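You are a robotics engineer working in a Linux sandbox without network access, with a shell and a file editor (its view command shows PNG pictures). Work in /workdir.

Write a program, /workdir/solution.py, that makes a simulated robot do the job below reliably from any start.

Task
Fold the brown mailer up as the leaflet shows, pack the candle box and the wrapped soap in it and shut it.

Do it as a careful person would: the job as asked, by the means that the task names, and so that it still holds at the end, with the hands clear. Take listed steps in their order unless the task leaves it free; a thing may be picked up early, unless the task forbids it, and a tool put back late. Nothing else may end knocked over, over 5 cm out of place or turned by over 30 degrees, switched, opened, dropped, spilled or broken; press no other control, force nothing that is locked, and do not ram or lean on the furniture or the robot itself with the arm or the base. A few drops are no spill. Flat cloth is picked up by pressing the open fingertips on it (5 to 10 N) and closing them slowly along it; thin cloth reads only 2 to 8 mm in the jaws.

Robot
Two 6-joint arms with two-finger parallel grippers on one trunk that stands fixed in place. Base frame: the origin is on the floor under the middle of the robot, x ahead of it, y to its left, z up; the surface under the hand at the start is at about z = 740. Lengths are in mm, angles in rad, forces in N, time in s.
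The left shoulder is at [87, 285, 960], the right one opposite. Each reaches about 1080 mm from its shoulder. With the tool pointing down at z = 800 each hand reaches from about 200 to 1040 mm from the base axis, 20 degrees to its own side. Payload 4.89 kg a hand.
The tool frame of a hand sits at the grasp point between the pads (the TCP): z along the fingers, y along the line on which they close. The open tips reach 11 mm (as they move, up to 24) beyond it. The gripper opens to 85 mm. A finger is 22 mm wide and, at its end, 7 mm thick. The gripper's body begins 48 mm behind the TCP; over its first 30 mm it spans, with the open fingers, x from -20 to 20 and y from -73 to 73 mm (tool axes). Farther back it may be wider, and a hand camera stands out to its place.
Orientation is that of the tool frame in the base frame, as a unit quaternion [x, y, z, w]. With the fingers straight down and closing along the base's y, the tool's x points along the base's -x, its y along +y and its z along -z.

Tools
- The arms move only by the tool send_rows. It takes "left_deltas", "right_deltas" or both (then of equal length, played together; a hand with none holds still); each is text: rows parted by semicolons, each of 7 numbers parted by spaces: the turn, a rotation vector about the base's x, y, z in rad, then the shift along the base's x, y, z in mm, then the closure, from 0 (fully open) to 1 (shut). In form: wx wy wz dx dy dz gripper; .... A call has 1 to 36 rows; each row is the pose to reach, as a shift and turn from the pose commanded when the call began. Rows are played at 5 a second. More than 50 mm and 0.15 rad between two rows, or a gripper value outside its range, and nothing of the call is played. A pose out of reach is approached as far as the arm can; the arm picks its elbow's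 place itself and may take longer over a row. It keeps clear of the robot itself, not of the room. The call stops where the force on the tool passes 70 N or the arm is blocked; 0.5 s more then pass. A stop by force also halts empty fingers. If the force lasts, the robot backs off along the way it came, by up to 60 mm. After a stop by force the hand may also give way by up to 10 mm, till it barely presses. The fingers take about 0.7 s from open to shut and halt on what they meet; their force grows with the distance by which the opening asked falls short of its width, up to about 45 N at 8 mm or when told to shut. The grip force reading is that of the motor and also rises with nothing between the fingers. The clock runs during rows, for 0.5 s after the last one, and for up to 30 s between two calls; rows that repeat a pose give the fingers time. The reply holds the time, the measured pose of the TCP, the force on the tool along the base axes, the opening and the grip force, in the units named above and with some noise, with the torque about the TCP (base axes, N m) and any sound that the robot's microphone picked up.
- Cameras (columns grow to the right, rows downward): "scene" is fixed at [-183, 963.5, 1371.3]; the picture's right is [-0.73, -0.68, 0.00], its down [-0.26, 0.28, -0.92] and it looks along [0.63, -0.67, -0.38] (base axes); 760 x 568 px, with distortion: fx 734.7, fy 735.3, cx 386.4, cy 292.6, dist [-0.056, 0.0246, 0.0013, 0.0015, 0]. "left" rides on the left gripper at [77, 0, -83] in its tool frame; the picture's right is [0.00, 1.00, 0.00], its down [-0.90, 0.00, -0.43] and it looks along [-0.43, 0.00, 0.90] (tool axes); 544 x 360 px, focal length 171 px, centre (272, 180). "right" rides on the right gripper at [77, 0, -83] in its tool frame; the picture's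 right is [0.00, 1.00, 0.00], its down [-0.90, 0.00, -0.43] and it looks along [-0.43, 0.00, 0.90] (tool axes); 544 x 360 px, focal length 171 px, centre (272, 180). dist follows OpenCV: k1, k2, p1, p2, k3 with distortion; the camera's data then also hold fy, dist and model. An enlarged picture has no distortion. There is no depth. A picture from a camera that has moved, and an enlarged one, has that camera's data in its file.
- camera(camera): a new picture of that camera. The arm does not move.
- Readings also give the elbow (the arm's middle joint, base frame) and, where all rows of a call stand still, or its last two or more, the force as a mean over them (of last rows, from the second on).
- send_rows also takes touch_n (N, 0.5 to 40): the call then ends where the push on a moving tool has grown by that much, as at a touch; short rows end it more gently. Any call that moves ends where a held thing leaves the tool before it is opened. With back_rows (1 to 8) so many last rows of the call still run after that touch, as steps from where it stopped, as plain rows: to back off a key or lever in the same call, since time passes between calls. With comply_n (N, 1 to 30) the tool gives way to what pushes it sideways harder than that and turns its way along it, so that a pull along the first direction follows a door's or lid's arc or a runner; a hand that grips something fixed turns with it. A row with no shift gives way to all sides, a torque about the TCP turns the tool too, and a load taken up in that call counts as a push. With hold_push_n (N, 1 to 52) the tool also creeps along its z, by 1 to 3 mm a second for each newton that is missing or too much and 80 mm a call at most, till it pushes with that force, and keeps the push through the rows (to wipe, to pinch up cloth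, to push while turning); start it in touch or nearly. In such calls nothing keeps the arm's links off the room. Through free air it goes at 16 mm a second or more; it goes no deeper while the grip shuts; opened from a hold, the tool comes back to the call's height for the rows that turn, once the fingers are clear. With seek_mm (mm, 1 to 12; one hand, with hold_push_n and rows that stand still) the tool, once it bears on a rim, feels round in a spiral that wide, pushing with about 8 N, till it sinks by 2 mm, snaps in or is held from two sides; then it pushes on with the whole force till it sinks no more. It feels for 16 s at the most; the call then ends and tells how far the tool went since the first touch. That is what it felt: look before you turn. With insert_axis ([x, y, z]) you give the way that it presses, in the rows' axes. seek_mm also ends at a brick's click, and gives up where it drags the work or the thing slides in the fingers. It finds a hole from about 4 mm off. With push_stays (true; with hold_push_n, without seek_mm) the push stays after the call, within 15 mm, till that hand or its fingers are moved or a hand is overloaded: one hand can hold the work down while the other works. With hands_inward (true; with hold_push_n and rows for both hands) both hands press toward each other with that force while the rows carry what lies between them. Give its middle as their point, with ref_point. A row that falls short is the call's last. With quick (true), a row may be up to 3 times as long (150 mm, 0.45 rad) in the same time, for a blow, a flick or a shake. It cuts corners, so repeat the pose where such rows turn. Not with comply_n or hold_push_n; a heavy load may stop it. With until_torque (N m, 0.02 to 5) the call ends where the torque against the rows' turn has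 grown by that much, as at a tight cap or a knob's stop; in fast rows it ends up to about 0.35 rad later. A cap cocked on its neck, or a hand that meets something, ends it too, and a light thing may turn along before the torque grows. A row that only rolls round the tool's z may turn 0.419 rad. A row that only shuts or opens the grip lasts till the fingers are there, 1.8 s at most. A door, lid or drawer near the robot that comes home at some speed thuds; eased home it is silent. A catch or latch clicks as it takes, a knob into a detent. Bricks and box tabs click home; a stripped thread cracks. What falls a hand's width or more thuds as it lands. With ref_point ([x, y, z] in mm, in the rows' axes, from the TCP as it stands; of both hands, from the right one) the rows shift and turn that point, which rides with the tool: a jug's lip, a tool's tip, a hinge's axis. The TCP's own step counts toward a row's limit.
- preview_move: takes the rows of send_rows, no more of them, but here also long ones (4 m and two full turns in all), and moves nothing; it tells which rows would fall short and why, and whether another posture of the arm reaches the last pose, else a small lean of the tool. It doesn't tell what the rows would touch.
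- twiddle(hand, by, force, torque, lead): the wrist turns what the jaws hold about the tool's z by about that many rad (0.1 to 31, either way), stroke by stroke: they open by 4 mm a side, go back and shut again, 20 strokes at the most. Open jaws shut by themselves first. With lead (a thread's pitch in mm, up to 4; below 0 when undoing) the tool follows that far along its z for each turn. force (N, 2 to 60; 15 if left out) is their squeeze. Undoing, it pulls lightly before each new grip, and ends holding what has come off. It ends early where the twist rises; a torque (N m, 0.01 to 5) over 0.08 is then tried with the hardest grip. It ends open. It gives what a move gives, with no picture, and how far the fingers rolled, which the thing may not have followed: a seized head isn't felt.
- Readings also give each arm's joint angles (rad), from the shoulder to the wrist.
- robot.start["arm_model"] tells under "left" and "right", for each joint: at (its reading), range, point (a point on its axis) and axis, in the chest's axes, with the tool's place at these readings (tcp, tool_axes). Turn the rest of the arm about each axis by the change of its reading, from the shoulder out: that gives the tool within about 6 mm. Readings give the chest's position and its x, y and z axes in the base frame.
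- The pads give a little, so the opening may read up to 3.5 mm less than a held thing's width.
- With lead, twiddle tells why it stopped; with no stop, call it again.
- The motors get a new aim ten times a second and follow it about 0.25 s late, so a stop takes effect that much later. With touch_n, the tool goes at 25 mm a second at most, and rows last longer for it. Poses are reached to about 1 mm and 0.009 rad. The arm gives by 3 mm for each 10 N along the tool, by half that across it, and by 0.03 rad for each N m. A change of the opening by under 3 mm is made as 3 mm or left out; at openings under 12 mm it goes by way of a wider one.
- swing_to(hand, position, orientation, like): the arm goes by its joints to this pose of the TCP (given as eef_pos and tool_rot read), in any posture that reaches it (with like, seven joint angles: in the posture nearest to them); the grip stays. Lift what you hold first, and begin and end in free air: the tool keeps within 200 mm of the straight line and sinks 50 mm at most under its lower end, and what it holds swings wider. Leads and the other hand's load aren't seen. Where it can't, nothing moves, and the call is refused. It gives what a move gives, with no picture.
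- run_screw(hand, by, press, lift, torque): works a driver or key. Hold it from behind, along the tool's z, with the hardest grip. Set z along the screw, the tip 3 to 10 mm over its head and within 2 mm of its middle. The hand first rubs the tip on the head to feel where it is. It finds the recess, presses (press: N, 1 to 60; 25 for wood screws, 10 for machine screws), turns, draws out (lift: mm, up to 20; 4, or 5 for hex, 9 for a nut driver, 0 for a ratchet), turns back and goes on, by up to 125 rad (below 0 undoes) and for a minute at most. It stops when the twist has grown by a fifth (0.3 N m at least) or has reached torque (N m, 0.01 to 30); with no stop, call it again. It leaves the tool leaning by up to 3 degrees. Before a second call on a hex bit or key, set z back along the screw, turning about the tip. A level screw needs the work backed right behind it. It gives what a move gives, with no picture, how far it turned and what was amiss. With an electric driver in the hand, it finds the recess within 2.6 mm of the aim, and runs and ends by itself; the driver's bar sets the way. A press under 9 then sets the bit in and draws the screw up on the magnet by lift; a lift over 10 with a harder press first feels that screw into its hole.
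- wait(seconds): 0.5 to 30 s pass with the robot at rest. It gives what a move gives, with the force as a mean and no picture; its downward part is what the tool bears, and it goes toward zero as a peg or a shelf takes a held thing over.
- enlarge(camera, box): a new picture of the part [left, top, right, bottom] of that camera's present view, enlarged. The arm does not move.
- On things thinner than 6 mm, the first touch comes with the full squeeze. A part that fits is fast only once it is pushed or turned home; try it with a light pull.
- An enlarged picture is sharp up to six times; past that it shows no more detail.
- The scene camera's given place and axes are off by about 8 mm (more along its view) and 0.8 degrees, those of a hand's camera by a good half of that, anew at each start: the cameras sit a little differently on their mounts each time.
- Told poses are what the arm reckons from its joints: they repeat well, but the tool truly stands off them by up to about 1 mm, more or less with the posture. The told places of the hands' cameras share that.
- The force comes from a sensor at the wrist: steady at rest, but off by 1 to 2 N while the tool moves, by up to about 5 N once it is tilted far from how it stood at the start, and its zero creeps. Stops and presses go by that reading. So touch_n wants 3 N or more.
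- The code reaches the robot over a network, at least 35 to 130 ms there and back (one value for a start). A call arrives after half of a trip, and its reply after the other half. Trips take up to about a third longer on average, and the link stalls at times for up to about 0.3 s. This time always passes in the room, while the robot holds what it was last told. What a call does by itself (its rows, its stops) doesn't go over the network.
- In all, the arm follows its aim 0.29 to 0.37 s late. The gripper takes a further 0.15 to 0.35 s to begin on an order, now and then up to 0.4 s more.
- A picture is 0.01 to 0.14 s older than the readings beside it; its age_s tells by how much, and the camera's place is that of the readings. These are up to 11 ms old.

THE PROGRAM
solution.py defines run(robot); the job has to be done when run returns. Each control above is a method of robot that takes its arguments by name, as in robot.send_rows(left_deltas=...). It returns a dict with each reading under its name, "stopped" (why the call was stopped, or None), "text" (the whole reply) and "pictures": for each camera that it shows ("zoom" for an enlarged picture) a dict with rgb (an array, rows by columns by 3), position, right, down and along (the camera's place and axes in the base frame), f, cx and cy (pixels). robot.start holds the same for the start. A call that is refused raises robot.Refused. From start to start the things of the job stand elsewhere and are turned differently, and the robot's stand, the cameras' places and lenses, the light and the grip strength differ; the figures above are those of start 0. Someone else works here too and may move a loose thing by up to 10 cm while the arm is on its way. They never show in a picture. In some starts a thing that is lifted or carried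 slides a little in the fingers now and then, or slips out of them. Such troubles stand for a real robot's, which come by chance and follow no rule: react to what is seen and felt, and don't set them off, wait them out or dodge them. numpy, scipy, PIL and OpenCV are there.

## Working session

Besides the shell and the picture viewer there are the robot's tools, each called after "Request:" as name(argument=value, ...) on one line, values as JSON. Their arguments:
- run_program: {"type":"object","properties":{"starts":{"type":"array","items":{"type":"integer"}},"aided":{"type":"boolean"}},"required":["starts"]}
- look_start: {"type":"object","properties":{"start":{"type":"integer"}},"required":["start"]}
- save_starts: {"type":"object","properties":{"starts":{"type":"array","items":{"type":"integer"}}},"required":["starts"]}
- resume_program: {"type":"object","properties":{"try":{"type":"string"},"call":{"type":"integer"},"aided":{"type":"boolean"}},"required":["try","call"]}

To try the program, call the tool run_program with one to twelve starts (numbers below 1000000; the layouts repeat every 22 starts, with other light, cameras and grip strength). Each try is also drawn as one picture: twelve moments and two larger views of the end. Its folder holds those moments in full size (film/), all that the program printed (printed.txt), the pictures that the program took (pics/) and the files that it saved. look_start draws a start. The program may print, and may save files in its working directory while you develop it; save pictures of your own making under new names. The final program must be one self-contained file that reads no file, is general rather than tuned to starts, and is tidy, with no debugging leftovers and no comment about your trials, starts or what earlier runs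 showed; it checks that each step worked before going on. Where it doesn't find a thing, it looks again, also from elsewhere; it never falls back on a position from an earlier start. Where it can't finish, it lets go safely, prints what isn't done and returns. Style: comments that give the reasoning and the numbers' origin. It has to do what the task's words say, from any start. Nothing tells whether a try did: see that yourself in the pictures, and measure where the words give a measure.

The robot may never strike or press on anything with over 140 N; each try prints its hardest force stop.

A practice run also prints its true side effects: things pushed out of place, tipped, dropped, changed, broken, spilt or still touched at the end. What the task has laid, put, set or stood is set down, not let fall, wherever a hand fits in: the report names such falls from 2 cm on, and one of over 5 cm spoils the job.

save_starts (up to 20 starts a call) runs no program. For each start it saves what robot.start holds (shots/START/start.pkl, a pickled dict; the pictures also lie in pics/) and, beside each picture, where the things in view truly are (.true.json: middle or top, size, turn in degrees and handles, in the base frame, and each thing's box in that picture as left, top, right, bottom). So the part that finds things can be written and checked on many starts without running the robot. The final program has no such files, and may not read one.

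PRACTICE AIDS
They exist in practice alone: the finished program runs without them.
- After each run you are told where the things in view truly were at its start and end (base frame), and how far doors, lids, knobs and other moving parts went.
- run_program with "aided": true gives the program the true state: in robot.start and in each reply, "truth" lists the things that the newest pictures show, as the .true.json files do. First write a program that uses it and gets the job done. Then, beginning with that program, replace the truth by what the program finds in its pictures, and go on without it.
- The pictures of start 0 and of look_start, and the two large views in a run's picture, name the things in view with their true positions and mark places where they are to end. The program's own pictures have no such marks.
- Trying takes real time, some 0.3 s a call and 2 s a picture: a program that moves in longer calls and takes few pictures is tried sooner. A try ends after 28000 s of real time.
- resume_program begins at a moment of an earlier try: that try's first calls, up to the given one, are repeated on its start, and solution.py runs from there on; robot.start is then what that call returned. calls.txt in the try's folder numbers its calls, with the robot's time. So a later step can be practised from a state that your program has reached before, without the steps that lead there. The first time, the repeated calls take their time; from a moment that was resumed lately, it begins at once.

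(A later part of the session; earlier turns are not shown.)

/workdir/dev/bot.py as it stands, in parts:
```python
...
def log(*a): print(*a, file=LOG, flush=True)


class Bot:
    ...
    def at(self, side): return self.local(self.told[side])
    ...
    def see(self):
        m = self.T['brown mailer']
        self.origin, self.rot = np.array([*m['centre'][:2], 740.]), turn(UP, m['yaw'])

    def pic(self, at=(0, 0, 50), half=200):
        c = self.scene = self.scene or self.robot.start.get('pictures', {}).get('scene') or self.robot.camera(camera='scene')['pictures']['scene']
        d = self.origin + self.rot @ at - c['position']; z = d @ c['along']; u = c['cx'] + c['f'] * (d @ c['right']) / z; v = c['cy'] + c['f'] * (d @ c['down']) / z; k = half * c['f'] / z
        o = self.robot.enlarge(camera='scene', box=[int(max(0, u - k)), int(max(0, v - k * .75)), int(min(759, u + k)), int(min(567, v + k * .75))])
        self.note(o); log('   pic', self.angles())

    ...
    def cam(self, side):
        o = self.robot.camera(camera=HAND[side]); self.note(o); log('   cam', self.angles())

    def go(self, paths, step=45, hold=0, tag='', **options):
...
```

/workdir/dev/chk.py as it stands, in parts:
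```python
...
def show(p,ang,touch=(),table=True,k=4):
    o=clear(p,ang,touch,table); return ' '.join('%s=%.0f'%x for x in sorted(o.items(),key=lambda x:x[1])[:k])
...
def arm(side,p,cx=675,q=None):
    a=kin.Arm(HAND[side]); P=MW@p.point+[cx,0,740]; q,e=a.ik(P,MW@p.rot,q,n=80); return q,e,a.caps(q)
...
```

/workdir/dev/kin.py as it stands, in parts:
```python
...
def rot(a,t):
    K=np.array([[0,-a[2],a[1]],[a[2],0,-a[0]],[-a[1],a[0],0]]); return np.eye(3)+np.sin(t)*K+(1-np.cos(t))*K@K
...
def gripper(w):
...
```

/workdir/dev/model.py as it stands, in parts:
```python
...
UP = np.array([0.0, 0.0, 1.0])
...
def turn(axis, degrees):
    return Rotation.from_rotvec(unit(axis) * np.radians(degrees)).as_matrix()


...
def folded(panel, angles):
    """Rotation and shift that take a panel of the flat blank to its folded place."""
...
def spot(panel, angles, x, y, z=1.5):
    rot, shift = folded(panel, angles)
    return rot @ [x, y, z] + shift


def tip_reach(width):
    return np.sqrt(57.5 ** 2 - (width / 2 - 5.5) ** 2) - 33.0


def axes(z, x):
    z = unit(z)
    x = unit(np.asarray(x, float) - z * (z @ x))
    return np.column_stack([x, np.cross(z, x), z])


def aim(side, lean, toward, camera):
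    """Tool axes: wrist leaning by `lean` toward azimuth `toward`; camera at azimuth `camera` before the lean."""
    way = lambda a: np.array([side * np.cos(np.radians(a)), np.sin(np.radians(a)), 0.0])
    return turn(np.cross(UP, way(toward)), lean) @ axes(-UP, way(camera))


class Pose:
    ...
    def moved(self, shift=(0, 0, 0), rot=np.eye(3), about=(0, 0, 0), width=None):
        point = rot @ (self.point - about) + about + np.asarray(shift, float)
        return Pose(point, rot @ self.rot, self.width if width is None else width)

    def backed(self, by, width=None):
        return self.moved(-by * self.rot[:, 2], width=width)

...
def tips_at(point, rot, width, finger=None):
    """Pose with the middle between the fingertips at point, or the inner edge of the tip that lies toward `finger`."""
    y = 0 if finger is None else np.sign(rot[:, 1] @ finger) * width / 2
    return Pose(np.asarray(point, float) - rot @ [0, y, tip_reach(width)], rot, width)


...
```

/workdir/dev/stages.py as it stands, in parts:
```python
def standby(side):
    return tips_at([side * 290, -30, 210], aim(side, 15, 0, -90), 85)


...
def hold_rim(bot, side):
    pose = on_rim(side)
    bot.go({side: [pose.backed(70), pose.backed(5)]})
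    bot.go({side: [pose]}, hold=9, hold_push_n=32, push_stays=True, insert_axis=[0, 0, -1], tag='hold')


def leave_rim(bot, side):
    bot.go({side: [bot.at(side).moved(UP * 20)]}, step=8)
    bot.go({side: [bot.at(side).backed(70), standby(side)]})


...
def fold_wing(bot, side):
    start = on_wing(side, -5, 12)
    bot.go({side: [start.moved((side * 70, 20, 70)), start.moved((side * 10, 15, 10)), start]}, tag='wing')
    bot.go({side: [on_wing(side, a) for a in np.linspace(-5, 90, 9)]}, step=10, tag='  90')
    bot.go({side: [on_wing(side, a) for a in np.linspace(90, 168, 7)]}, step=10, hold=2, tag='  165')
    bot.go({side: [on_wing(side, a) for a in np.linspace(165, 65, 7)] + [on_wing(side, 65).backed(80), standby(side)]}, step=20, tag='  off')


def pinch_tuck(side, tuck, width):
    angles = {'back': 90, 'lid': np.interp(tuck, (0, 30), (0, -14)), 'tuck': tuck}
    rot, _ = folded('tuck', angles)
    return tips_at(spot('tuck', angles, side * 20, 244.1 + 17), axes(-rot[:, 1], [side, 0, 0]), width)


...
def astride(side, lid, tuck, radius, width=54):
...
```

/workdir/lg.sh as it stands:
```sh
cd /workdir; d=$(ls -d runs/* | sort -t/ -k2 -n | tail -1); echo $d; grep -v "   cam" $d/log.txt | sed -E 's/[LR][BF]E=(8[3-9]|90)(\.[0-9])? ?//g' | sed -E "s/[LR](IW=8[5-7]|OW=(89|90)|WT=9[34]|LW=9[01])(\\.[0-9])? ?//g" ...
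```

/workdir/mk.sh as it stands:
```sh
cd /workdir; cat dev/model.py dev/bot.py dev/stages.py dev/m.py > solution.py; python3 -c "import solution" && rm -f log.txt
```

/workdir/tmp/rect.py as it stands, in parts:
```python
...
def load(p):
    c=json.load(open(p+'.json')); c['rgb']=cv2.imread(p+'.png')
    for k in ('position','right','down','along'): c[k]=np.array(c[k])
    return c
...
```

```bash
cd /workdir
cat dev/chk.py; cat dev/kin.py; cat tmp/c.py
```

```text
import sys; sys.path.insert(0,'/workdir/dev')
from model import *
import kin
np.set_printoptions(precision=1,suppress=True,linewidth=200)
def nm(n): return n if isinstance(n,str) else n[0]+('R' if n[1]>0 else 'L')
def cloud(p,parts=('padp','padm','body')):
    g=kin.gripper(p.width); return np.vstack([g[k] for k in parts])@p.rot.T+p.point
def clear(p,ang,touch=(),table=True,k=3):
    """clearances; for panels in touch the pads are left out"""
    A=cloud(p); B=cloud(p,('body',)); out={}
    for n in PANELS:
        r,t=folded(n,ang); out[nm(n)]=kin.panel_dist(B if n in touch else A,r,t+r@[0,0,1.5],np.array(PANELS[n][3],float))
        if n in touch: out[nm(n)+'(pad)']=kin.panel_dist(cloud(p,('padp','padm')),r,t+r@[0,0,1.5],np.array(PANELS[n][3],float))
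    if table: out['table']=(B if 'table' in touch else A)[:,2].min()
    return out
def show(p,ang,touch=(),table=True,k=4):
    o=clear(p,ang,touch,table); return ' '.join('%s=%.0f'%x for x in sorted(o.items(),key=lambda x:x[1])[:k])
MW=turn(UP,-90)
def arm(side,p,cx=675,q=None):
    a=kin.Arm(HAND[side]); P=MW@p.point+[cx,0,740]; q,e=a.ik(P,MW@p.rot,q,n=80); return q,e,a.caps(q)
def arms(pl,pr,cx=675):
    ql,el,cl=arm(-1,pl,cx); qr,er,cr=arm(1,pr,cx)
    d=min(kin.segd(a[0],a[1],b[0],b[1])-a[2]-b[2] for a in cl for b in cr)
    from scipy.spatial import cKDTree
    g=cKDTree(cloud(pl)).query(cloud(pr))[0].min()
    return 'errL %.0f errR %.0f arm-arm %.0f grip-grip %.0f'%(el,er,d,g)
"""Offline models: arm kinematics, gripper point cloud, mailer panels."""
import numpy as np, pickle, cv2
from scipy.spatial.transform import Rotation as R
AM=pickle.load(open('/workdir/shots/0/start.pkl','rb'))['arm_model']; J=[0,1,3,4,5,6]; CH=np.array([0,0,960.])
def rot(a,t):
    K=np.array([[0,-a[2],a[1]],[a[2],0,-a[0]],[-a[1],a[0],0]]); return np.eye(3)+np.sin(t)*K+(1-np.cos(t))*K@K
class Arm:
    def __init__(s,h):
        m=AM[h]; s.q0=np.array(m['at'])[J]; s.P=np.array(m['point'])[J]+CH; s.A=np.array(m['axis'])[J]; s.A/=np.linalg.norm(s.A,axis=1)[:,None]
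        s.tcp=np.array(m['tcp'])+CH; s.Rt=R.from_matrix(np.array(m['tool_axes']).T).as_matrix(); s.rng=np.array(m['range'])[J]; s.q=s.q0.copy()
    def fk(s,q):
        Rm=np.eye(3); t=np.zeros(3); P=[]; A=[]
        for i in range(6):
            P.append(Rm@s.P[i]+t); A.append(Rm@s.A[i]); r=rot(s.A[i],q[i]-s.q0[i]); t=t+Rm@(s.P[i]-r@s.P[i]); Rm=Rm@r
        return Rm@s.tcp+t,Rm@s.Rt,np.array(P),np.array(A)
    def ik(s,p,Rm,q=None,n=40):
        q=(s.q if q is None else q).copy()
        for _ in range(n):
            t,r,P,A=s.fk(q); e=np.r_[(p-t)/300,R.from_matrix(Rm@r.T).as_rotvec()]
            if np.abs(e).max()<3e-4: break
            Jm=np.r_[np.cross(A,t-P).T/300,A.T]; dq=np.linalg.solve(Jm.T@Jm+1e-4*np.eye(6),Jm.T@e); dq*=min(1,.3/np.abs(dq).max())
            q=np.clip(q+dq,s.rng[:,0],s.rng[:,1])
        s.q=q; return q,np.linalg.norm(e)*300
    def caps(s,q):
        t,r,P,A=s.fk(q); z=r[:,2]; wc=t-242*z; u=A[1]*np.sign(A[1]@(P[1]-P[0])); w2=P[4]
        return [(P[1],P[2]+u*((P[1]-P[2])@u),58),(P[2],P[3],42),(P[3]-u*45,w2,42),(w2-(wc-w2)*.5,wc,42),(wc-z*50,t-100*z,42)]
def segd(a,b,c,d):
    A=a+np.linspace(0,1,14)[:,None]*(b-a); v=d-c; k=np.clip((A-c)@v/(v@v),0,1); return np.linalg.norm(A-c-k[:,None]*v,axis=1).min()
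def box(c,h,n=5.):
    g=[np.linspace(-x,x,max(2,int(np.ceil(2*x/n))+1)) for x in h]; P=np.stack(np.meshgrid(*g,indexing='ij'),-1).reshape(-1,3)
    return P[(np.abs(np.abs(P)-h)<1e-6).any(1)]+c
def link(a,b,hx,ht):
    a,b=np.array(a),np.array(b); L=np.linalg.norm(b-a); u=(b-a)/L; P=box([0,0,0],np.array([hx,ht,L/2+ht*.7]),6)
    return np.c_[P[:,0],(a+b)/2+P[:,2:3]*u+P[:,1:2]*np.array([u[1],-u[0]])]
def cyl(r,z0,z1):
    a,z=np.meshgrid(np.linspace(0,2*np.pi,30),np.arange(z0,z1+1,7.)); return np.c_[r*np.cos(a).ravel(),r*np.sin(a).ravel(),z.ravel()]
_G={}
def gripper(w):
    w=round(w)
    if w not in _G:
        dz=np.sqrt(57.5**2-(w/2-5.5)**2)-44; an=0.8*(1-w/85); T=138.4
        D=np.array([30.6,54.9-T]); E=D+rot([0,0,1],an)[:2,:2]@[31.5,-3.8]; F=np.array([w/2+25.7,98.4-T+dz]); S=np.array([w/2+7.7,104.9-T+dz])
        pad=np.r_[box([0,w/2+3.5,11+dz-18.75],np.array([11,3.5,18.75]),3.5),box([0,w/2+10,4+dz-17],np.array([7.5,3.2,17]),4)]
        lk=np.r_[link(D,E,10,6),link(E,F,12,5.5),link([13.2,60.9-T],S,19.5,5),link(F,S,13,6)]
        m=np.array([1,-1,1]); ca=rot([0,1,0],-0.444)
        body=np.r_[lk,lk*m,box([0,0,-63],np.array([18,28,15]),6),cyl(38,-200,-80),box([0,0,-16],np.array([17,17,17]),6)@ca.T+[77,0,-83],box([60,0,-112],np.array([22,7,8]),7),box([-50,0,-112],np.array([12,21,22]),7)]
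        _G[w]=dict(padp=pad,padm=pad*m,body=body)
    return _G[w]
def sdf_poly(Q,poly):
    a=poly; b=np.roll(poly,-1,0); v=b-a; d=Q[:,None]-a; k=np.clip((d*v).sum(2)/(v*v).sum(1),0,1); dist=np.linalg.norm(d-k[...,None]*v,axis=2).min(1)
    c=((a[:,1]>Q[:,1:2])!=(b[:,1]>Q[:,1:2]))&(Q[:,:1]<v[:,0]*(Q[:,1:2]-a[:,1])/(v[:,1]+1e-12)+a[:,0]); return np.where(c.sum(1)%2,-dist,dist)
def panel_dist(P,Rm,t,poly):
    Q=(P-t)@Rm; lo,hi=poly.min(0),poly.max(0)
    rough=np.linalg.norm(np.c_[np.maximum(0,np.maximum(lo-Q[:,:2],Q[:,:2]-hi)),np.maximum(0,np.abs(Q[:,2])-1.5)],axis=1)
    Q=Q[rough<rough.min()+25]; a=sdf_poly(Q[:,:2],poly); b=np.abs(Q[:,2])-1.5
    return (np.hypot(np.maximum(a,0),np.maximum(b,0))+np.minimum(np.maximum(a,b),0)).min()
if __name__=='__main__':
    for h,q,p in (('left',[0.29,0.881,0.77,2.066,1.688,0.265],[899.5,60.2,1020.1]),('right',[-0.251,-0.091,1.922,1.831,1.571,-0.251],[519.9,-400,1040.3])):
        a=Arm(h); print(a.fk(np.array(q))[0],p, a.caps(np.array(q)))
import sys; sys.path.insert(0,'/workdir/dev')
from chk import *
exec(open('/workdir/dev/stages.py').read())
T={'back':90,'front':90}
for s in (1,-1):
    for n in ('front ear','back ear','outer','top','inner','wing'): T[n,s]=90
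for k in sum(SHUT,()):
    A={**T,'lid':k[0],'tuck':k[1]}
    p=astride(1,*k); print(k,p.tip(),p.rot[:,2],show(p,A,['tuck','lid']),arms(on_rim(-1),p,650))
```

```bash
cd /workdir && cat > tmp/c.py <<'E'
import sys; sys.path.insert(0,'/workdir/dev')
from chk import *
exec(open('/workdir/dev/stages.py').read())
T={'back':90,'front':90}
for s in (1,-1):
    for n in ('front ear','back ear','outer','top','inner'): T[n,s]=90
for w in (0,24,46,50,56,60,85):
    g=kin.gripper(w)['body']; h=tip_reach(w)-g[:,2]
    print(w,[ (H,round(np.abs(g[h<H,1]).max())) for H in (35,40,45,50,55,60,70,90)])
for lid in (0,-8):
  for w in (46,56):
    for y,lean in ((0,0),(-3,0),(0,4),(2,6)):
        p=tips_at([0,y,13],aim(-1,lean,-90,0),w); print(lid,w,y,lean,show(p,{**T,'lid':lid}))
for cx in (610,650,680):
  for k in ((0,46,40),(22,48,40),(30,45,40),(36,45,40),(36,60,40),(36,90,37),(38,117,33)):
    p=astride(1,*k); q,e,_=arm(1,p,cx); print(cx,k,np.round(np.degrees(np.arccos(-p.rot[2,2]))),round(e),q.round(2)[2])
E
python3 tmp/c.py
```

```text
Traceback (most recent call last):
  File "/workdir/tmp/c.py", line 9, in <module>
    print(w,[ (H,round(np.abs(g[h<H,1]).max())) for H in (35,40,45,50,55,60,70,90)])
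                       ~~~~~~~~~~~~~~~~~~~~^^
ValueError: zero-size array to reduction operation maximum which has no identity
```

```bash
cd /workdir && sed -i 's/np.abs(g\[h<H,1\]).max()/np.abs(g[h<H,1]).max(initial=0)/' tmp/c.py && python3 tmp/c.py
```

```text
0 [(35, 0), (40, 11), (45, 28), (50, 32), (55, 34), (60, 38), (70, 45), (90, 62)]
24 [(35, 0), (40, 23), (45, 39), (50, 44), (55, 44), (60, 48), (70, 53), (90, 63)]
46 [(35, 0), (40, 34), (45, 50), (50, 55), (55, 55), (60, 56), (70, 59), (90, 65)]
50 [(35, 0), (40, 36), (45, 52), (50, 57), (55, 57), (60, 58), (70, 60), (90, 65)]
56 [(35, 0), (40, 39), (45, 55), (50, 60), (55, 60), (60, 60), (70, 62), (90, 65)]
60 [(35, 0), (40, 41), (45, 57), (50, 62), (55, 62), (60, 62), (70, 64), (90, 66)]
85 [(35, 0), (40, 53), (45, 69), (50, 74), (55, 74), (60, 74), (70, 74), (90, 74)]
0 46 0 0 lid=-1 front=5 back=5 base=10
0 46 -3 0 lid=-1 front=2 back=8 base=10
0 46 0 4 lid=-1 front=2 base=8 back=9
0 46 2 6 front=0 lid=1 base=7 back=9
0 56 0 0 lid=-1 front=0 back=0 base=10
0 56 -3 0 front=-1 lid=-1 back=3 base=10
0 56 0 4 front=-1 lid=-1 back=4 base=8
0 56 2 6 front=-1 lid=1 back=4 base=6
-8 46 0 0 lid=-1 front=5 back=5 base=10
-8 46 -3 0 lid=2 front=2 back=8 base=10
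-8 46 0 4 front=2 lid=7 base=8 back=9
-8 46 2 6 front=0 base=7 lid=9 back=9
-8 56 0 0 lid=-1 front=0 back=0 base=10
-8 56 -3 0 front=-1 lid=2 back=3 base=10
-8 56 0 4 front=-1 back=4 lid=4 base=8
-8 56 2 6 front=-1 lid=4 back=4 base=6
610 (0, 46, 40) 57.0 661 0.03
610 (22, 48, 40) 34.0 0 0.84
610 (30, 45, 40) 28.0 0 1.04
610 (36, 45, 40) 22.0 0 1.2
610 (36, 60, 40) 13.0 0 1.35
610 (36, 90, 37) 9.0 0 1.41
610 (38, 117, 33) 16.0 0 1.27
650 (0, 46, 40) 57.0 670 0.03
650 (22, 48, 40) 34.0 0 0.6
650 (30, 45, 40) 28.0 0 0.86
650 (36, 45, 40) 22.0 0 1.05
650 (36, 60, 40) 13.0 0 1.22
650 (36, 90, 37) 9.0 0 1.29
650 (38, 117, 33) 16.0 0 1.12
680 (0, 46, 40) 57.0 678 0.03
680 (22, 48, 40) 34.0 0 0.32
680 (30, 45, 40) 28.0 0 0.7
680 (36, 45, 40) 22.0 0 0.92
680 (36, 60, 40) 13.0 0 1.11
680 (36, 90, 37) 9.0 0 1.18
680 (38, 117, 33) 16.0 0 1.0
```

```bash
cd /workdir && python3 - <<'E'
import json
print(json.dumps(json.load(open('shots/2/pics/000_right.true.json')))[:1500])
s=open('dev/stages.py').read()
i=s.index('def pinch_tuck')
s=s[:i]+'''def pinch_tuck(side, lid, tuck, width=0):
    angles = {'back': 90, 'lid': lid, 'tuck': tuck}
    rot, _ = folded('tuck', angles)
    return tips_at(spot('tuck', angles, side * 20, 244.1 + 17), axes(-rot[:, 1], [side, 0, 0]), width)


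def crease_tuck(bot, side):
    start = pinch_tuck(side, 0, 0, 50)
    bot.go({side: [start.backed(55).moved((side * 120, -20, 0)), start.backed(55), start]}, tag='over')
    bot.go({side: [pinch_tuck(side, 0, 0)]}, hold=5, tag='pinch')
    keys = ((0, 0), (-14, 30), (-14, 94), (56, 10), (28, 40))
    for a, b in zip(keys, keys[1:]):
        bot.go({side: [pinch_tuck(side, *k) for k in np.linspace(a, b, 9)]}, hold=1, tag='%d/%d' % b)
    bot.go({side: [pinch_tuck(side, *keys[-1], 40)]}, hold=3)
    bot.go({side: [pinch_tuck(side, *keys[-1], 40).backed(60)]}, tag='off')


def astride(side, lid, tuck, radius, width=54):
    angles = {'back': 90, 'lid': lid, 'tuck': tuck}
    rot, shift = folded('lid', angles)
    point = spot('tuck', angles, side * 15, 244.1 + radius, 0)
    slope = np.arcsin((point - shift) @ rot[:, 2] / width)
    chord = np.cos(slope) * rot[:, 1] + np.sin(slope) * rot[:, 2]
    return tips_at(point, axes(np.cross([1, 0, 0], chord), [side, 0, 0]), width, chord)


SHUT = (((28, 44, 40), (30, 60, 40), (31, 75, 39)), ((32, 90, 37), (34, 105, 35), (37, 117, 33)), ((45, 117, 33), (55, 117, 32)), ((62, 116, 32), (67, 113, 32), (72, 108, 32), (77, 103, 30)))


def shut(bot, side):
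    start = astride(side, *SHUT[0][0])
    bot.go({side: [start.moved((0, -50, 70)), start.moved(UP * 50), start.moved(UP * 15)]}, tag='behind')
    for part in SHUT:
        bot.go({side: [astride(side, *k) for k in part]}, step=6, hold=1, tag='%d/%d' % part[-1][:2])
    bot.go({side: [bot.at(side).moved((0, -8, 10)), bot.at(side).moved((0, -8, 60))]}, step=10, tag='free')
    bot.pic((0, 0, 80), 170)
    down = lambda z: tips_at([side * 15, -42, z], aim(side, 0, 0, 0), 0)
    bot.go({side: [down(150)]}, hold=2, tag='rod')
    bot.go({side: [down(100), down(72)]}, step=8, tag='down')
    for z in (68, 66, 64, 62):
        bot.go({side: [down(z)]}, step=3, hold=3, tag='press')
    bot.go({side: [down(130), standby(side)]}, step=20, tag='up')


GOODS = {'candle box': (-1, (150, 48, 18)), 'wrapped soap': (1, (85, 52, 21))}


def over_good(bot, side, name, height, width):
    t = bot.T[name]
    point = bot.rot.T @ (np.array([*t['centre'][:2], 740 + height]) - bot.origin)
    along = bot.rot.T @ turn(UP, t['yaw'])[:, 0]
    along *= np.sign(along @ [side, -1, 0])
    return tips_at(point, axes(-UP, along), width)


def pack(bot, name, floor, y):
    side, (_, width, height) = GOODS[name]
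    low = height - 11
    bot.go({side: [over_good(bot, side, name, 130, 85)]}, tag='hover')
    bot.cam(side)
    bot.go({side: [over_good(bot, side, name, low, 75)]}, step=30, tag='low')
    for w in (width + 4, width - 2):
        bot.go({side: [over_good(bot, side, name, low, w)]}, hold=3, tag='grip %d' % w)
    inside = lambda z, w=width - 2: tips_at([0, y, z], aim(side, 0, 0, 0), w)
    bot.go({side: [bot.at(side).moved(UP * 90)]}, step=20, tag='lift')
    bot.cam(side)
    bot.go({side: [inside(100).moved((side * 190, -10, 0)), inside(100)]}, step=25, tag='carry')
    bot.cam(side)
    bot.go({side: [inside(floor + low + 15)]}, step=10, tag='in')
    bot.go({side: [inside(floor + low + 3)]}, step=4, hold=1, tag='down')
    bot.go({side: [inside(floor + low + 3, width + 6)]}, hold=3, tag='open')
    bot.go({side: [inside(100, width + 6)]}, step=15, tag='out')
    bot.go({side: [inside(130, width + 6).moved((side * 190, -10, 0)), standby(side)]}, tag='away')
    bot.cam(side); log(bot.T[name])
'''
open('dev/stages.py','w').write(s)
E
cat > dev/m.py <<'E'


def run(robot):
    bot = Bot(robot); bot.origin, bot.rot = np.array([566, 1, 740]), turn(UP, -89)
    bot.cam(1); bot.cam(-1)
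    pack(bot, 'candle box', 3, -4); bot.see()
    pack(bot, 'wrapped soap', 21, -6); bot.see(); bot.pic()
    hold_rim(bot, 1); fold_wing(bot, -1); leave_rim(bot, 1); bot.cam(1); bot.see()
    hold_rim(bot, -1); fold_wing(bot, 1)
    crease_tuck(bot, 1)
    shut(bot, 1)
    leave_rim(bot, -1); bot.pic(); robot.wait(seconds=20); bot.pic()
E
sh mk.sh
```

```text
{"time_s": 0.0, "things": [{"name": "brown mailer", "centre": [634.0, -88.0, 741.0], "size": [216.0, 123.0, 3.0], "yaw": -100.0, "tilt": 0, "foot_top_z": [740.0, 743.0], "box": [309, 154, 414, 214]}, {"name": "candle box", "centre": [610.0, 306.0, 749.0], "size": [150.0, 48.0, 18.0], "yaw": 125.0, "tilt": 0, "foot_top_z": [740.0, 758.0], "box": [492, 164, 544, 204]}, {"name": "brown mailer inside", "top": [638.0, -89.0, 743.0], "size": [172.0, 96.0], "yaw": -100.0}, {"name": "wrapped soap", "centre": [623.0, -494.0, 750.0], "size": [85.0, 52.0, 21.0], "yaw": 11.0, "tilt": 0, "foot_top_z": [740.0, 761.0], "box": [167, 165, 206, 203]}, {"name": "brown mailer left front ear", "centre": [567.0, 59.0, 741.0], "handles": [[575.0, 79.0, 741.0]], "moves": "turns", "axis": [0.98, -0.18, 0.0], "pivot": [560.0, 32.0, 741.0], "now": -0.0, "shut_open": [90.0, 0.0], "box": [414, 145, 448, 173]}, {"name": "brown mailer right inner wall", "centre": [597.0, -294.0, 741.0], "handles": [[593.0, -317.0, 741.0]], "moves": "turns", "axis": [-0.98, 0.18, 0.0], "pivot": [602.0, -263.0, 741.0], "now": 0.0, "shut_open": [90.0, 0.0], "box": [257, 147, 292, 196]}, {"name": "brown mailer right wall top", "centre": [603.0, -260.0, 741.0], "moves": "turns", "axis": [-0.98, 0.18, 0.0], "pivot": [604.0, -257.0, 741.0], "now": 0.0, "shut_open": [90.0, 0.0], "box": [282, 150, 295, 197]}, {"name": "brown mailer right front ear", "centre": [520.0, -202.0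, 741.0], "handles": [[520.0, -224.0, 741.0]], "moves": "tu
```

Request:
resume_program(try="042_start2", call=140, aided=true)

```text
start 2: the program ran to its end; ended at 533 s after 76 calls; force stops 0; side effects: none; picture: runs/046_start2/film.png
truly, at the start (base frame, mm): brown mailer middle [634.0, -88.0, 741.0], turned -100.0 degrees; candle box middle [610.0, 306.0, 749.0], turned 125.0 degrees; brown mailer inside top [638.0, -89.0, 743.0], turned -100.0 degrees; wrapped soap middle [623.0, -494.0, 750.0], turned 11.0 degrees; brown mailer left front ear middle [567.0, 59.0, 741.0], turned to -0.0 degrees (shut 90.0, open 0.0); brown mailer right inner wall middle [597.0, -294.0, 741.0], turned to 0.0 degrees (shut 90.0, open 0.0); brown mailer right wall top middle [603.0, -260.0, 741.0], turned to 0.0 degrees (shut 90.0, open 0.0); brown mailer right front ear middle [520.0, -202.0, 741.0], turned to -0.0 degrees (shut 90.0, open 0.0); brown mailer right outer wall middle [609.0, -226.0, 741.0], turned to 0.0 degrees (shut 90.0, open 0.0); brown mailer left wall top middle [665.0, 84.0, 741.0], turned to 0.0 degrees (shut 90.0, open 0.0); brown mailer left outer wall middle [658.0, 50.0, 741.0], turned to 0.0 degrees (shut 90.0, open 0.0); brown mailer left inner wall middle [671.0, 118.0, 741.0], turned to 0.0 degrees (shut 90.0, open 0.0); brown mailer front wall middle [542.0, -72.0, 741.0], turned to 0.0 degrees (shut 90.0, open 0.0); brown mailer right back ear middle [701.0, -234.0, 741.0], turned to 0.0 degrees (shut 90.0, open 0.0); brown mailer left back ear middle [747.0, 26.0, 741.0], turned to 0.0 degrees (shut 90.0, open 0.0); brown mailer back wall middle [726.0, -104.0, 741.0], turned to -0.0 degrees (shut 90.0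, open 0.0)
truly, at the end (base frame, mm): brown mailer middle [564.0, 1.0, 741.0], turned -88.0 degrees; candle box middle [561.0, 1.0, 752.0], turned 92.0 degrees; brown mailer inside top [568.0, 1.0, 743.0], turned -88.0 degrees; wrapped soap middle [558.0, 2.0, 771.0], turned 93.0 degrees; brown mailer right wall top middle [568.0, -104.0, 804.0], turned to 93.4 degrees (shut 90.0, open 0.0); brown mailer left wall top middle [560.0, 106.0, 804.0], turned to 93.7 degrees (shut 90.0, open 0.0); brown mailer right outer wall middle [569.0, -107.0, 773.0], turned to 89.6 degrees (shut 90.0, open 0.0); brown mailer left outer wall middle [560.0, 110.0, 773.0], turned to 89.6 degrees (shut 90.0, open 0.0); brown mailer right lid wing middle [569.0, -96.0, 779.0], turned to 90.6 degrees (shut 90.0, open 0.0); brown mailer right inner wall middle [568.0, -100.0, 773.0], turned to 85.9 degrees (shut 90.0, open 0.0); brown mailer left lid wing middle [561.0, 98.0, 779.0], turned to 90.4 degrees (shut 90.0, open 0.0); brown mailer left inner wall middle [560.0, 102.0, 773.0], turned to 85.6 degrees (shut 90.0, open 0.0); brown mailer lid middle [565.0, 1.0, 802.0], turned to 91.4 degrees (shut 90.0, open 0.0); brown mailer front wall middle [502.0, -1.0, 773.0], turned to 89.2 degrees (shut 90.0, open 0.0); brown mailer tuck flap middle [506.0, -1.0, 772.0], turned to 88.1 degrees (shut 90.0, open 0.0); brown mailer back wall middle [625.0, 4.0, 773.0], turned to 90.7 degrees (shut 90.0, open 0.0)
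truly, parts that move: brown mailer left front ear turns from 90 (shut) to 0 (open) degrees: -0 at the start, -0 to 89.5 on the way, 89.5 at the end; brown mailer right inner wall turns from 90 (shut) to 0 (open) degrees: 0 at the start, 0 to 85.9 on the way, 85.9 at the end; brown mailer right wall top turns from 90 (shut) to 0 (open) degrees: 0 at the start, 0 to 93.6 on the way, 93.4 at the end; brown mailer right front ear turns from 90 (shut) to 0 (open) degrees: -0 at the start, -0 to 89.9 on the way, 89.5 at the end; brown mailer right outer wall turns from 90 (shut) to 0 (open) degrees: 0 at the start, 0 to 90.3 on the way, 89.6 at the end; brown mailer left wall top turns from 90 (shut) to 0 (open) degrees: 0 at the start, 0 to 94.9 on the way, 93.7 at the end; brown mailer left outer wall turns from 90 (shut) to 0 (open) degrees: 0 at the start, 0 to 90.4 on the way, 89.6 at the end; brown mailer left inner wall turns from 90 (shut) to 0 (open) degrees: 0 at the start, 0 to 85.6 on the way, 85.6 at the end
```

```bash
cd /workdir; sh lg.sh
```

```text
runs/046_start2
hover     361 l[-305.   50.  130.] F[-0.  0.  0.] T[-0. -4.  0.] w85 g0 (0)  M[566   1 742] -89 t0 BW=89.6 
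low       363 l[-305.   51.    7.] F[0. 0. 0.] T[-2.  0.  0.] w75 g0 (0)  M[566   1 742] -89 t0 BW=89.6 
grip 52   364 l[-305.   51.    7.] F[-0. -0. -0.] T[ 3. -6.  0.] w52 g0 (0)  M[566   1 742] -89 t0 BW=89.6 
grip 46   366 l[-305.   51.    7.] F[-0. -0. -0.] T[ 2. -7. -1.] w48 g18 (0)  M[566   1 742] -89 t0 BW=89.6 
lift      367 l[-305.   50.   98.] F[ 0. -0. -2.] T[ 1.  1. -1.] w48 g17 (0)  M[566   1 742] -89 t0 BW=89.6 
carry     371 l[  0.  -4. 101.] F[ 0.  0. -1.] T[-2. -1.  0.] w48 g17 (0)  M[566   1 742] -89 t0 BW=89.6 FW=89.9 
in        373 l[ 0. -4. 26.] F[-0. -0. -0.] T[ 4. -7.  1.] w48 g17 (0)  M[566   1 742] -89 t1 BW=89.6 FW=89.9 
down      376 l[ 0. -4. 14.] F[ 0. -0.  0.] T[3. 1. 1.] w48 g18 (0)  M[566   1 741] -89 t0 BW=89.3 FW=89.9 L=-1.7 
open      378 l[ 0. -4. 14.] F[0. 1. 0.] T[-3.  1.  4.] w54 g0 (0)  M[564   1 741] -89 t0 BW=88.3 FW=89.4 L=-3.4 
out       380 l[  0.  -4. 101.] F[-0. -0.  0.] T[ 4. -6. -1.] w54 g0 (0)  M[564   1 741] -89 t0 BW=88.9 FW=89.4 
away      384 l[-290.  -30.  211.] F[-1. -0. -2.] T[  2. -22.  -1.] w85 g0 (1)  M[564   1 741] -89 t0 FW=89.4 
{'name': 'candle box', 'centre': [561.0, 1.0, 752.0], 'size': [150.0, 48.0, 18.0], 'yaw': 91.0, 'tilt': 0, 'foot_top_z': [743.0, 761.0]}
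hover     386 r[497.  51. 129.] F[0. 0. 0.] T[-5.  2.  2.] w85 g0 (-1)  M[564   1 741] -89 t0 BW=88.9 FW=89.4 
low       388 r[496.  50.   9.] F[0. 0. 1.] T[-4. -1.  5.] w74 g0 (-1)  M[564   1 741] -89 t0 BW=88.9 FW=89.4 
grip 56   389 r[497.  50.  10.] F[-0. -0.  0.] T[5. 1. 0.] w56 g0 (-1)  M[564   1 741] -89 t0 BW=88.9 FW=89.4 
grip 50   391 r[497.  50.   9.] F[-0. -0.  0.] T[0. 1. 0.] w52 g18 (-1)  M[564   1 741] -89 t0 BW=88.9 FW=89.4 
lift      392 r[496.  50. 100.] F[ 1.  0. -1.] T[-5.  6.  0.] w52 g17 (-1)  M[564   1 741] -89 t0 BW=88.9 FW=89.4 
carry     397 r[ -1.  -6. 100.] F[ 1.  0. -1.] T[-3. 11.  1.] w52 g17 (-1)  M[564   1 741] -89 t0 BW=88.9 FW=89.4 
in        399 r[-0. -6. 46.] F[-0. -0. -0.] T[ 3. -0.  3.] w52 g17 (-1)  M[564   1 741] -89 t0 BW=88.9 FW=89.4 
down      401 r[ 0. -5. 34.] F[ 0.  0. -0.] T[-3.  0.  3.] w52 g18 (-1)  M[564   1 741] -89 t0 BW=88.9 FW=89.4 
open      402 r[-0. -6. 34.] F[0. 0. 1.] T[-4.  2.  3.] w58 g0 (-1)  M[564   1 741] -89 t0 BW=88.9 FW=89.4 
out       404 r[  0.  -6. 100.] F[ 1.  0. -0.] T[-3.  7.  1.] w58 g0 (-1)  M[564   1 741] -89 t0 BW=88.9 FW=89.4 
away      408 r[290. -30. 210.] F[ 0. -0.  0.] T[-2.  4.  1.] w85 g0 (-1)  M[564   1 741] -89 t0 
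{'name': 'wrapped soap', 'centre': [558.0, 2.0, 771.0], 'size': [85.0, 52.0, 21.0], 'yaw': 91.0, 'tilt': 0, 'foot_top_z': [761.0, 782.0]}
   pic M[564   1 741] -89 t0 FW=89.4 
hold      415 r[113. -17.  61.] F[ 1. -3. 32.] T[-37.  42.   7.] w62 g10 (-1)  M[565   1 741] -89 t0 BW=89.2 FW=89.4 
wing      417 l[-135.   89.  121.] F[-2.  1. -0.] T[-13. -30.   7.] w0 g33 (32)  M[565   1 741] -89 t0 BW=89.3 FW=89.4 
  90      421 l[-104.   21.  121.] F[-3.  1. -4.] T[  2. -48.  -7.] w0 g33 (31)  M[562   2 742] -88 t0 FW=89.5 LLW=87.7 L=5.1 
  165     425 l[-60.  51. 123.] F[ 1. -2. -2.] T[19. 12. 10.] w0 g33 (31)  M[563   2 741] -88 t0 BW=88.3 LLW=171.7 L=-4.1 
  off     431 l[-290.  -30.  210.] F[-1. -0. -1.] T[  6. -18.   0.] w85 g0 (31)  M[563   2 741] -88 t0 BW=89.3 FW=89.5 
hold      443 l[-114.  -17.   61.] F[-3. -5. 32.] T[-21. -80.  -9.] w62 g11 (0)  M[563   2 741] -88 t0 BW=89.3 FW=89.5 
wing      446 r[135.  90. 120.] F[-0. -0.  1.] T[  7. -10.   0.] w0 g37 (32)  M[563   2 741] -88 t0 BW=89.3 FW=89.5 
  90      449 r[105.  22. 120.] F[2. 1. 1.] T[ 1. -7.  1.] w0 g37 (31)  M[561   2 742] -89 t0 FW=89.5 L=5.3 RLW=86.7 
  165     453 r[ 61.  52. 122.] F[ 1. -1.  1.] T[-1.  3.  6.] w0 g37 (32)  M[562   2 741] -89 t0 BW=88.3 FW=89.5 L=-4.5 RLW=171.9 
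  off     458 r[290. -30. 210.] F[-1.  0.  0.] T[ -2. -10.   2.] w85 g0 (31)  M[562   2 741] -89 t0 BW=89.1 FW=89.5 
over      462 r[ 20.  62. 201.] F[-0.  0.  1.] T[-9. -4.  4.] w50 g0 (32)  M[562   2 741] -89 t0 BW=89.2 FW=89.5 
pinch     464 r[ 20.  62. 201.] F[ 0. -0.  0.] T[ -4.   2. -21.] w3 g41 (31)  M[562   2 741] -89 t0 BW=89.2 FW=89.5 
-14/30    467 r[ 20.  85. 198.] F[-1. -3.  2.] T[-40.   8. -16.] w3 g40 (31)  M[563   2 741] -88 t0 BW=85.8 FW=89.5 L=-7.1 TF=26.4
-14/94    469 r[ 19.  72. 185.] F[-2. -1.  3.] T[-17.  11.  54.] w3 g41 (33)  M[564   2 741] -88 t0 BW=85.8 FW=89.5 L=-6.3 TF=90.3
56/10     472 r[ 20. -53. 139.] F[-3.  2.  3.] T[ 11.  -7. -12.] w3 g40 (32)  M[564   2 741] -88 t0 BW=91.2 FW=89.5 L=54.7 TF=10.8
28/40     475 r[ 20. -11. 177.] F[-0. -1.  2.] T[4. 2. 5.] w3 g40 (32)  M[564   2 741] -88 t0 BW=90.7 FW=89.5 L=27.8 TF=39.6
off       477 r[ 20. -66. 199.] F[-1.  1.  0.] T[-6. -4. -3.] w40 g0 (32)  M[564   2 741] -88 t0 BW=90.6 FW=89.5 L=27.1 TF=39.6
behind    481 r[ 16.  -9. 185.] F[-0. -0.  1.] T[10. -4.  2.] w55 g0 (33)  M[564   2 741] -88 t0 BW=90.6 FW=89.5 L=27 TF=39.6
31/75     484 r[ 15. -12. 152.] F[-0. -1.  3.] T[-6.  3. -2.] w55 g1 (32)  M[564   2 741] -88 t0 BW=90.6 FW=89.5 L=38.2 TF=51.1
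37/117    486 r[ 15.  -2. 125.] F[-1. -5.  6.] T[-17.   2.  -1.] w56 g4 (32)  M[564   2 741] -88 t0 BW=88.4 FW=89.5 L=42.6 TF=106.8
55/117    488 r[ 15. -17. 102.] F[ 0. -4.  4.] T[-21.   6.   5.] w56 g3 (32)  M[564   2 741] -88 t0 BW=88.4 FW=89.5 L=60 TF=106.5
77/103    491 r[ 15. -31.  75.] F[ 1. -1.  9.] T[-13.  -4.   7.] w54 g3 (32)  M[564   1 741] -88 t0 FW=89.5 L=73.9 TF=100.6
free      492 r[ 15. -39.  88.] F[ 0.  0. -0.] T[-4.  4.  3.] w54 g0 (32) STOP M[564   1 741] -88 t0 FW=89 L=73.5 TF=100.7
   pic M[564   1 741] -88 t0 FW=89 L=73.5 TF=100.7
rod       494 r[ 15. -42. 150.] F[-0.  0.  0.] T[-3. -5.  3.] w0 g36 (33)  M[564   1 741] -88 t0 BW=90.4 FW=89 L=73.4 TF=100.7
down      496 r[ 15. -42.  72.] F[-0. -1.  2.] T[2. 3. 1.] w0 g37 (32)  M[564   1 741] -88 t0 FW=89 L=86.3 TF=92.9
press     498 r[ 15. -42.  68.] F[ 0. -0.  1.] T[-7.  5.  2.] w0 g37 (32)  M[564   1 741] -88 t0 FW=89 L=88.5 TF=91
press     500 r[ 15. -42.  67.] F[0. 1. 2.] T[-2.  0.  4.] w0 g36 (32)  M[564   1 741] -88 t0 FW=89.1 L=89 TF=90.6
press     501 r[ 15. -43.  64.] F[0. 1. 2.] T[3. 4. 4.] w0 g36 (32)  M[564   1 741] -88 t0 FW=89.1 L=90.2 TF=89.4
press     503 r[ 15. -42.  62.] F[-0. -1.  2.] T[-4.  1.  2.] w0 g37 (32)  M[564   1 741] -88 t0 FW=89.1 L=91.4 TF=88.1
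up        507 r[290. -31. 210.] F[-0.  0.  0.] T[-3. -3.  2.] w85 g0 (32)  M[564   1 741] -88 t0 BW=90.7 FW=89.1 L=91.4 TF=88.1
   pic M[564   1 741] -88 t0 FW=89.2 L=91.4 TF=88.1
   pic M[564   1 741] -88 t0 FW=89.2 L=91.4 TF=88.1
216 532.9 s enlarge
```

```bash
cd /workdir
cat tmp/top.py tmp/rect.py; python3 - <<'E'
import pickle,json,numpy as np
for s in range(22):
    st=pickle.load(open(f'shots/{s}/start.pkl','rb'))
    T={}
    for c in ('scene','left','right'):
        for t in json.load(open(f'shots/{s}/pics/000_{c}.true.json'))['things']: T[t['name']]=t
    f=lambda n:(*[int(v) for v in T[n]['centre'][:2]],int(T[n]['yaw'])) if n in T else None
    c=T['candle box']['centre']; so=T['wrapped soap']['centre']
    p=st['pictures']
    print(s,f('brown mailer'),f('candle box'),int(np.hypot(c[0]-60,c[1]-420)),f('wrapped soap'),int(np.hypot(so[0]-60,so[1]+420)),np.round(st['left_eef_pos']),np.round(st['right_eef_pos']),[(k,round(p[k]['f']),p[k]['cx'],p[k]['cy'],'dist' in p[k]) for k in ('left','right')][0], [n for n in T if 'mailer' not in n][2:])
print(p['left'].keys())
E
```

```text
import sys; sys.path.insert(0,'tmp')
from rect import *
ims=[]
for s in range(22):
    X,Y=np.meshgrid(np.arange(1350,330,-4.),np.arange(750,-750,-4.),indexing='ij'); P=np.stack([X,Y,0*X+740],-1)
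    c=load(f'shots/{s}/pics/000_scene'); q=proj(c,P).astype(np.float32)-.5
    im=cv2.remap(c['rgb'],q[...,0],q[...,1],cv2.INTER_LINEAR)
    for x in range(400,1300,200): cv2.line(im,(0,(1350-x)//4),(8,(1350-x)//4),(255,255,255)); cv2.putText(im,str(x),(8,(1350-x)//4+4),0,.35,(255,255,255))
    cv2.putText(im,str(s),(340,250),0,.6,(0,0,255),2); ims.append(im)
while len(ims)%5: ims.append(ims[0]*0)
cv2.imwrite('tmp/a.png',np.vstack([np.hstack(ims[k:k+5]) for k in range(0,len(ims),5)]))
import pickle
for s in range(22):
    d=pickle.load(open(f'shots/{s}/start.pkl','rb')); T={}
    for c in ['scene','left','right']:
        for t in json.load(open(f'shots/{s}/pics/000_{c}.true.json'))['things']: T[t['name']]=t
    print(s,d['left_eef_pos'],d['right_eef_pos'],d['chest position'],[(n,t['centre'],t['size'],t['yaw']) for n,t in T.items() if 'size' in t and n not in('brown mailer','candle box','wrapped soap','brown mailer inside')])
import cv2, numpy as np, json
def load(p):
    c=json.load(open(p+'.json')); c['rgb']=cv2.imread(p+'.png')
    for k in ('position','right','down','along'): c[k]=np.array(c[k])
    return c
def proj(c,P):
    d=P-c['position']; z=d@c['along']; x=d@c['right']/z; y=d@c['down']/z
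    if 'dist' in c:
        k1,k2,p1,p2,k3=c['dist']; r2=x*x+y*y; f=1+k1*r2+k2*r2*r2+k3*r2**3
        x,y=x*f+2*p1*x*y+p2*(r2+2*x*x), y*f+p1*(r2+2*y*y)+2*p2*x*y
    return np.stack([c['cx']+c['f']*x,c['cy']+c.get('fy',c['f'])*y],-1)
def rect(c,ctr,yaw,z,s=2.5,xr=(-260,260),yr=(-150,320)):
    a=np.radians(yaw); u=np.array([np.cos(a),np.sin(a),0]); v=np.array([-np.sin(a),np.cos(a),0])
    X,Y=np.meshgrid(np.arange(xr[0],xr[1],1/s),np.arange(yr[1],yr[0],-1/s))
    P=np.array([ctr[0],ctr[1],z])+X[...,None]*u+Y[...,None]*v
    q=proj(c,P).astype(np.float32)-0.5
    return cv2.remap(c['rgb'],q[...,0],q[...,1],cv2.INTER_CUBIC)
if __name__=='__main__':
    out=None
    for n in ('004','005','006','007','008'):
        im=rect(load('runs/004_start1/pics/%s_zoom'%n),(719,64),-27,743)
        if out is None: out=im
        else:
            m=cv2.erode((im.max(2)>0).astype(np.uint8),np.ones((9,9)))>0; out[m]=im[m]
    for x in range(-250,251,50): cv2.line(out,(int((x+260)*2.5),0),(int((x+260)*2.5),2000),(255,255,255),1); cv2.putText(out,str(x),(int((x+260)*2.5),12),0,.4,(0,0,255))
    for y in range(-150,321,50): cv2.line(out,(0,int((320-y)*2.5)),(2000,int((320-y)*2.5)),(255,255,255),1); cv2.putText(out,str(y),(0,int((320-y)*2.5)),0,.4,(0,0,255))
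    cv2.imwrite('tmp/a.png',out)
0 (760, 44, -64) (778, 467, 83) 719 (661, -410, 5) 601 [ 686.  410. 1062.] [ 691. -186.  979.] ('left', 171, 272.0, 180.0, False) []
1 (719, 64, -27) (608, 369, 70) 550 (740, -285, 83) 693 [ 505.  243. 1048.] [ 521. -206. 1041.] ('left', 171, 272.0, 180.0, False) []
2 (634, -88, -100) (610, 306, 125) 561 (623, -494, 11) 567 [ 552.   98. 1019.] [ 523. -294. 1021.] ('left', 171, 272.0, 180.0, False) []
3 (747, -68, -107) (787, 336, -164) 731 (636, -421, -142) 576 [ 580.  163. 1028.] [ 635. -363. 1048.] ('left', 171, 272.0, 180.0, False) []
4 (789, -66, 42) (800, 417, -3) 740 (833, -317, -118) 779 [ 402.  606. 1043.] [ 621. -292. 1003.] ('left', 171, 272.0, 180.0, False) []
5 (771, -32, -45) (810, 338, 134) 754 (783, -397, 175) 723 [ 505.  242. 1049.] [ 619. -220. 1046.] ('left', 171, 272.0, 180.0, False) []
6 (723, 77, -99) (856, 368, -36) 797 (705, -262, -110) 664 [ 684.  427. 1041.] [ 539. -155. 1003.] ('left', 171, 272.0, 180.0, False) []
7 (655, -25, 3) (717, 411, -152) 657 (703, -387, -78) 643 [ 532.  178. 1025.] [ 617. -317. 1052.] ('left', 171, 272.0, 180.0, False) []
8 (751, 10, -128) (1009, 254, -123) 963 (844, -429, 54) 784 [ 545.  242. 1032.] [ 701. -274.  979.] ('left', 171, 272.0, 180.0, False) []
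9 (805, -85, 152) (683, 271, 146) 640 (816, -378, 169) 757 [ 584.  197. 1035.] [ 600. -279. 1017.] ('left', 171, 272.0, 180.0, False) []
10 (646, 32, -72) (645, 362, -120) 587 (587, -336, -48) 533 [ 594.  263. 1042.] [ 668. -239.  977.] ('left', 171, 272.0, 180.0, False) []
11 (695, -66, -111) (629, 284, 164) 585 (600, -354, 57) 544 [545. 131. 975.] [ 612. -320. 1005.] ('left', 171, 272.0, 180.0, False) []
12 (718, -58, -89) (653, 309, 6) 603 (651, -369, -175) 593 [ 590.  196. 1071.] [ 569. -285.  998.] ('left', 171, 272.0, 180.0, False) []
13 (646, -84, -110) (817, 97, 101) 823 (666, -493, 69) 610 [ 553.   92. 1000.] [ 560. -426. 1073.] ('left', 171, 272.0, 180.0, False) []
14 (703, -55, -60) (786, 345, 49) 729 (730, -339, -148) 674 [395. 601. 974.] [ 667. -316. 1056.] ('left', 171, 272.0, 180.0, False) []
15 (745, -247, -27) (756, 214, -121) 725 (653, -505, -61) 599 [ 656.   70. 1011.] [ 540. -407.  976.] ('left', 171, 272.0, 180.0, False) []
16 (842, 71, 40) (790, 405, 13) 730 (839, -248, 5) 797 [399. 644. 993.] [ 615. -144. 1020.] ('left', 171, 272.0, 180.0, False) []
17 (724, -54, -119) (766, 314, 67) 713 (691, -358, -14) 634 [402. 595. 997.] [ 516. -307. 1071.] ('left', 171, 272.0, 180.0, False) []
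18 (754, -55, 27) (704, 380, 57) 645 (782, -321, 27) 728 [ 642.  256. 1002.] [ 631. -273. 1008.] ('left', 171, 272.0, 180.0, False) []
19 (737, -8, -115) (812, 371, 121) 753 (885, -399, 42) 825 [ 536.  164. 1030.] [ 612. -247. 1009.] ('left', 171, 272.0, 180.0, False) []
20 (638, 19, 30) (597, 497, -63) 542 (580, -265, -45) 542 [ 515.  221. 1007.] [ 548. -116. 1021.] ('left', 171, 272.0, 180.0, False) []
21 (665, -72, -105) (722, 259, -45) 681 (735, -425, 142) 675 [ 537.  161. 1018.] [ 508. -237. 1063.] ('left', 171, 272.0, 180.0, False) []
dict_keys(['position', 'right', 'down', 'along', 'f', 'cx', 'cy', 'age_s', 'rgb'])
```

```bash
cd /workdir && python3 - <<'E'
import cv2,numpy as np
ims=[]
for s in range(22):
    im=cv2.resize(cv2.imread(f'shots/{s}/pics/000_right.png'),(362,240),interpolation=cv2.INTER_AREA); cv2.putText(im,str(s),(5,20),0,.6,(0,0,255),2); ims.append(im)
while len(ims)%5: ims.append(ims[0]*0)
cv2.imwrite('tmp/a.png',np.vstack([np.hstack(ims[k:k+5]) for k in range(0,len(ims),5)]))
E
```

```text
(no output)
```

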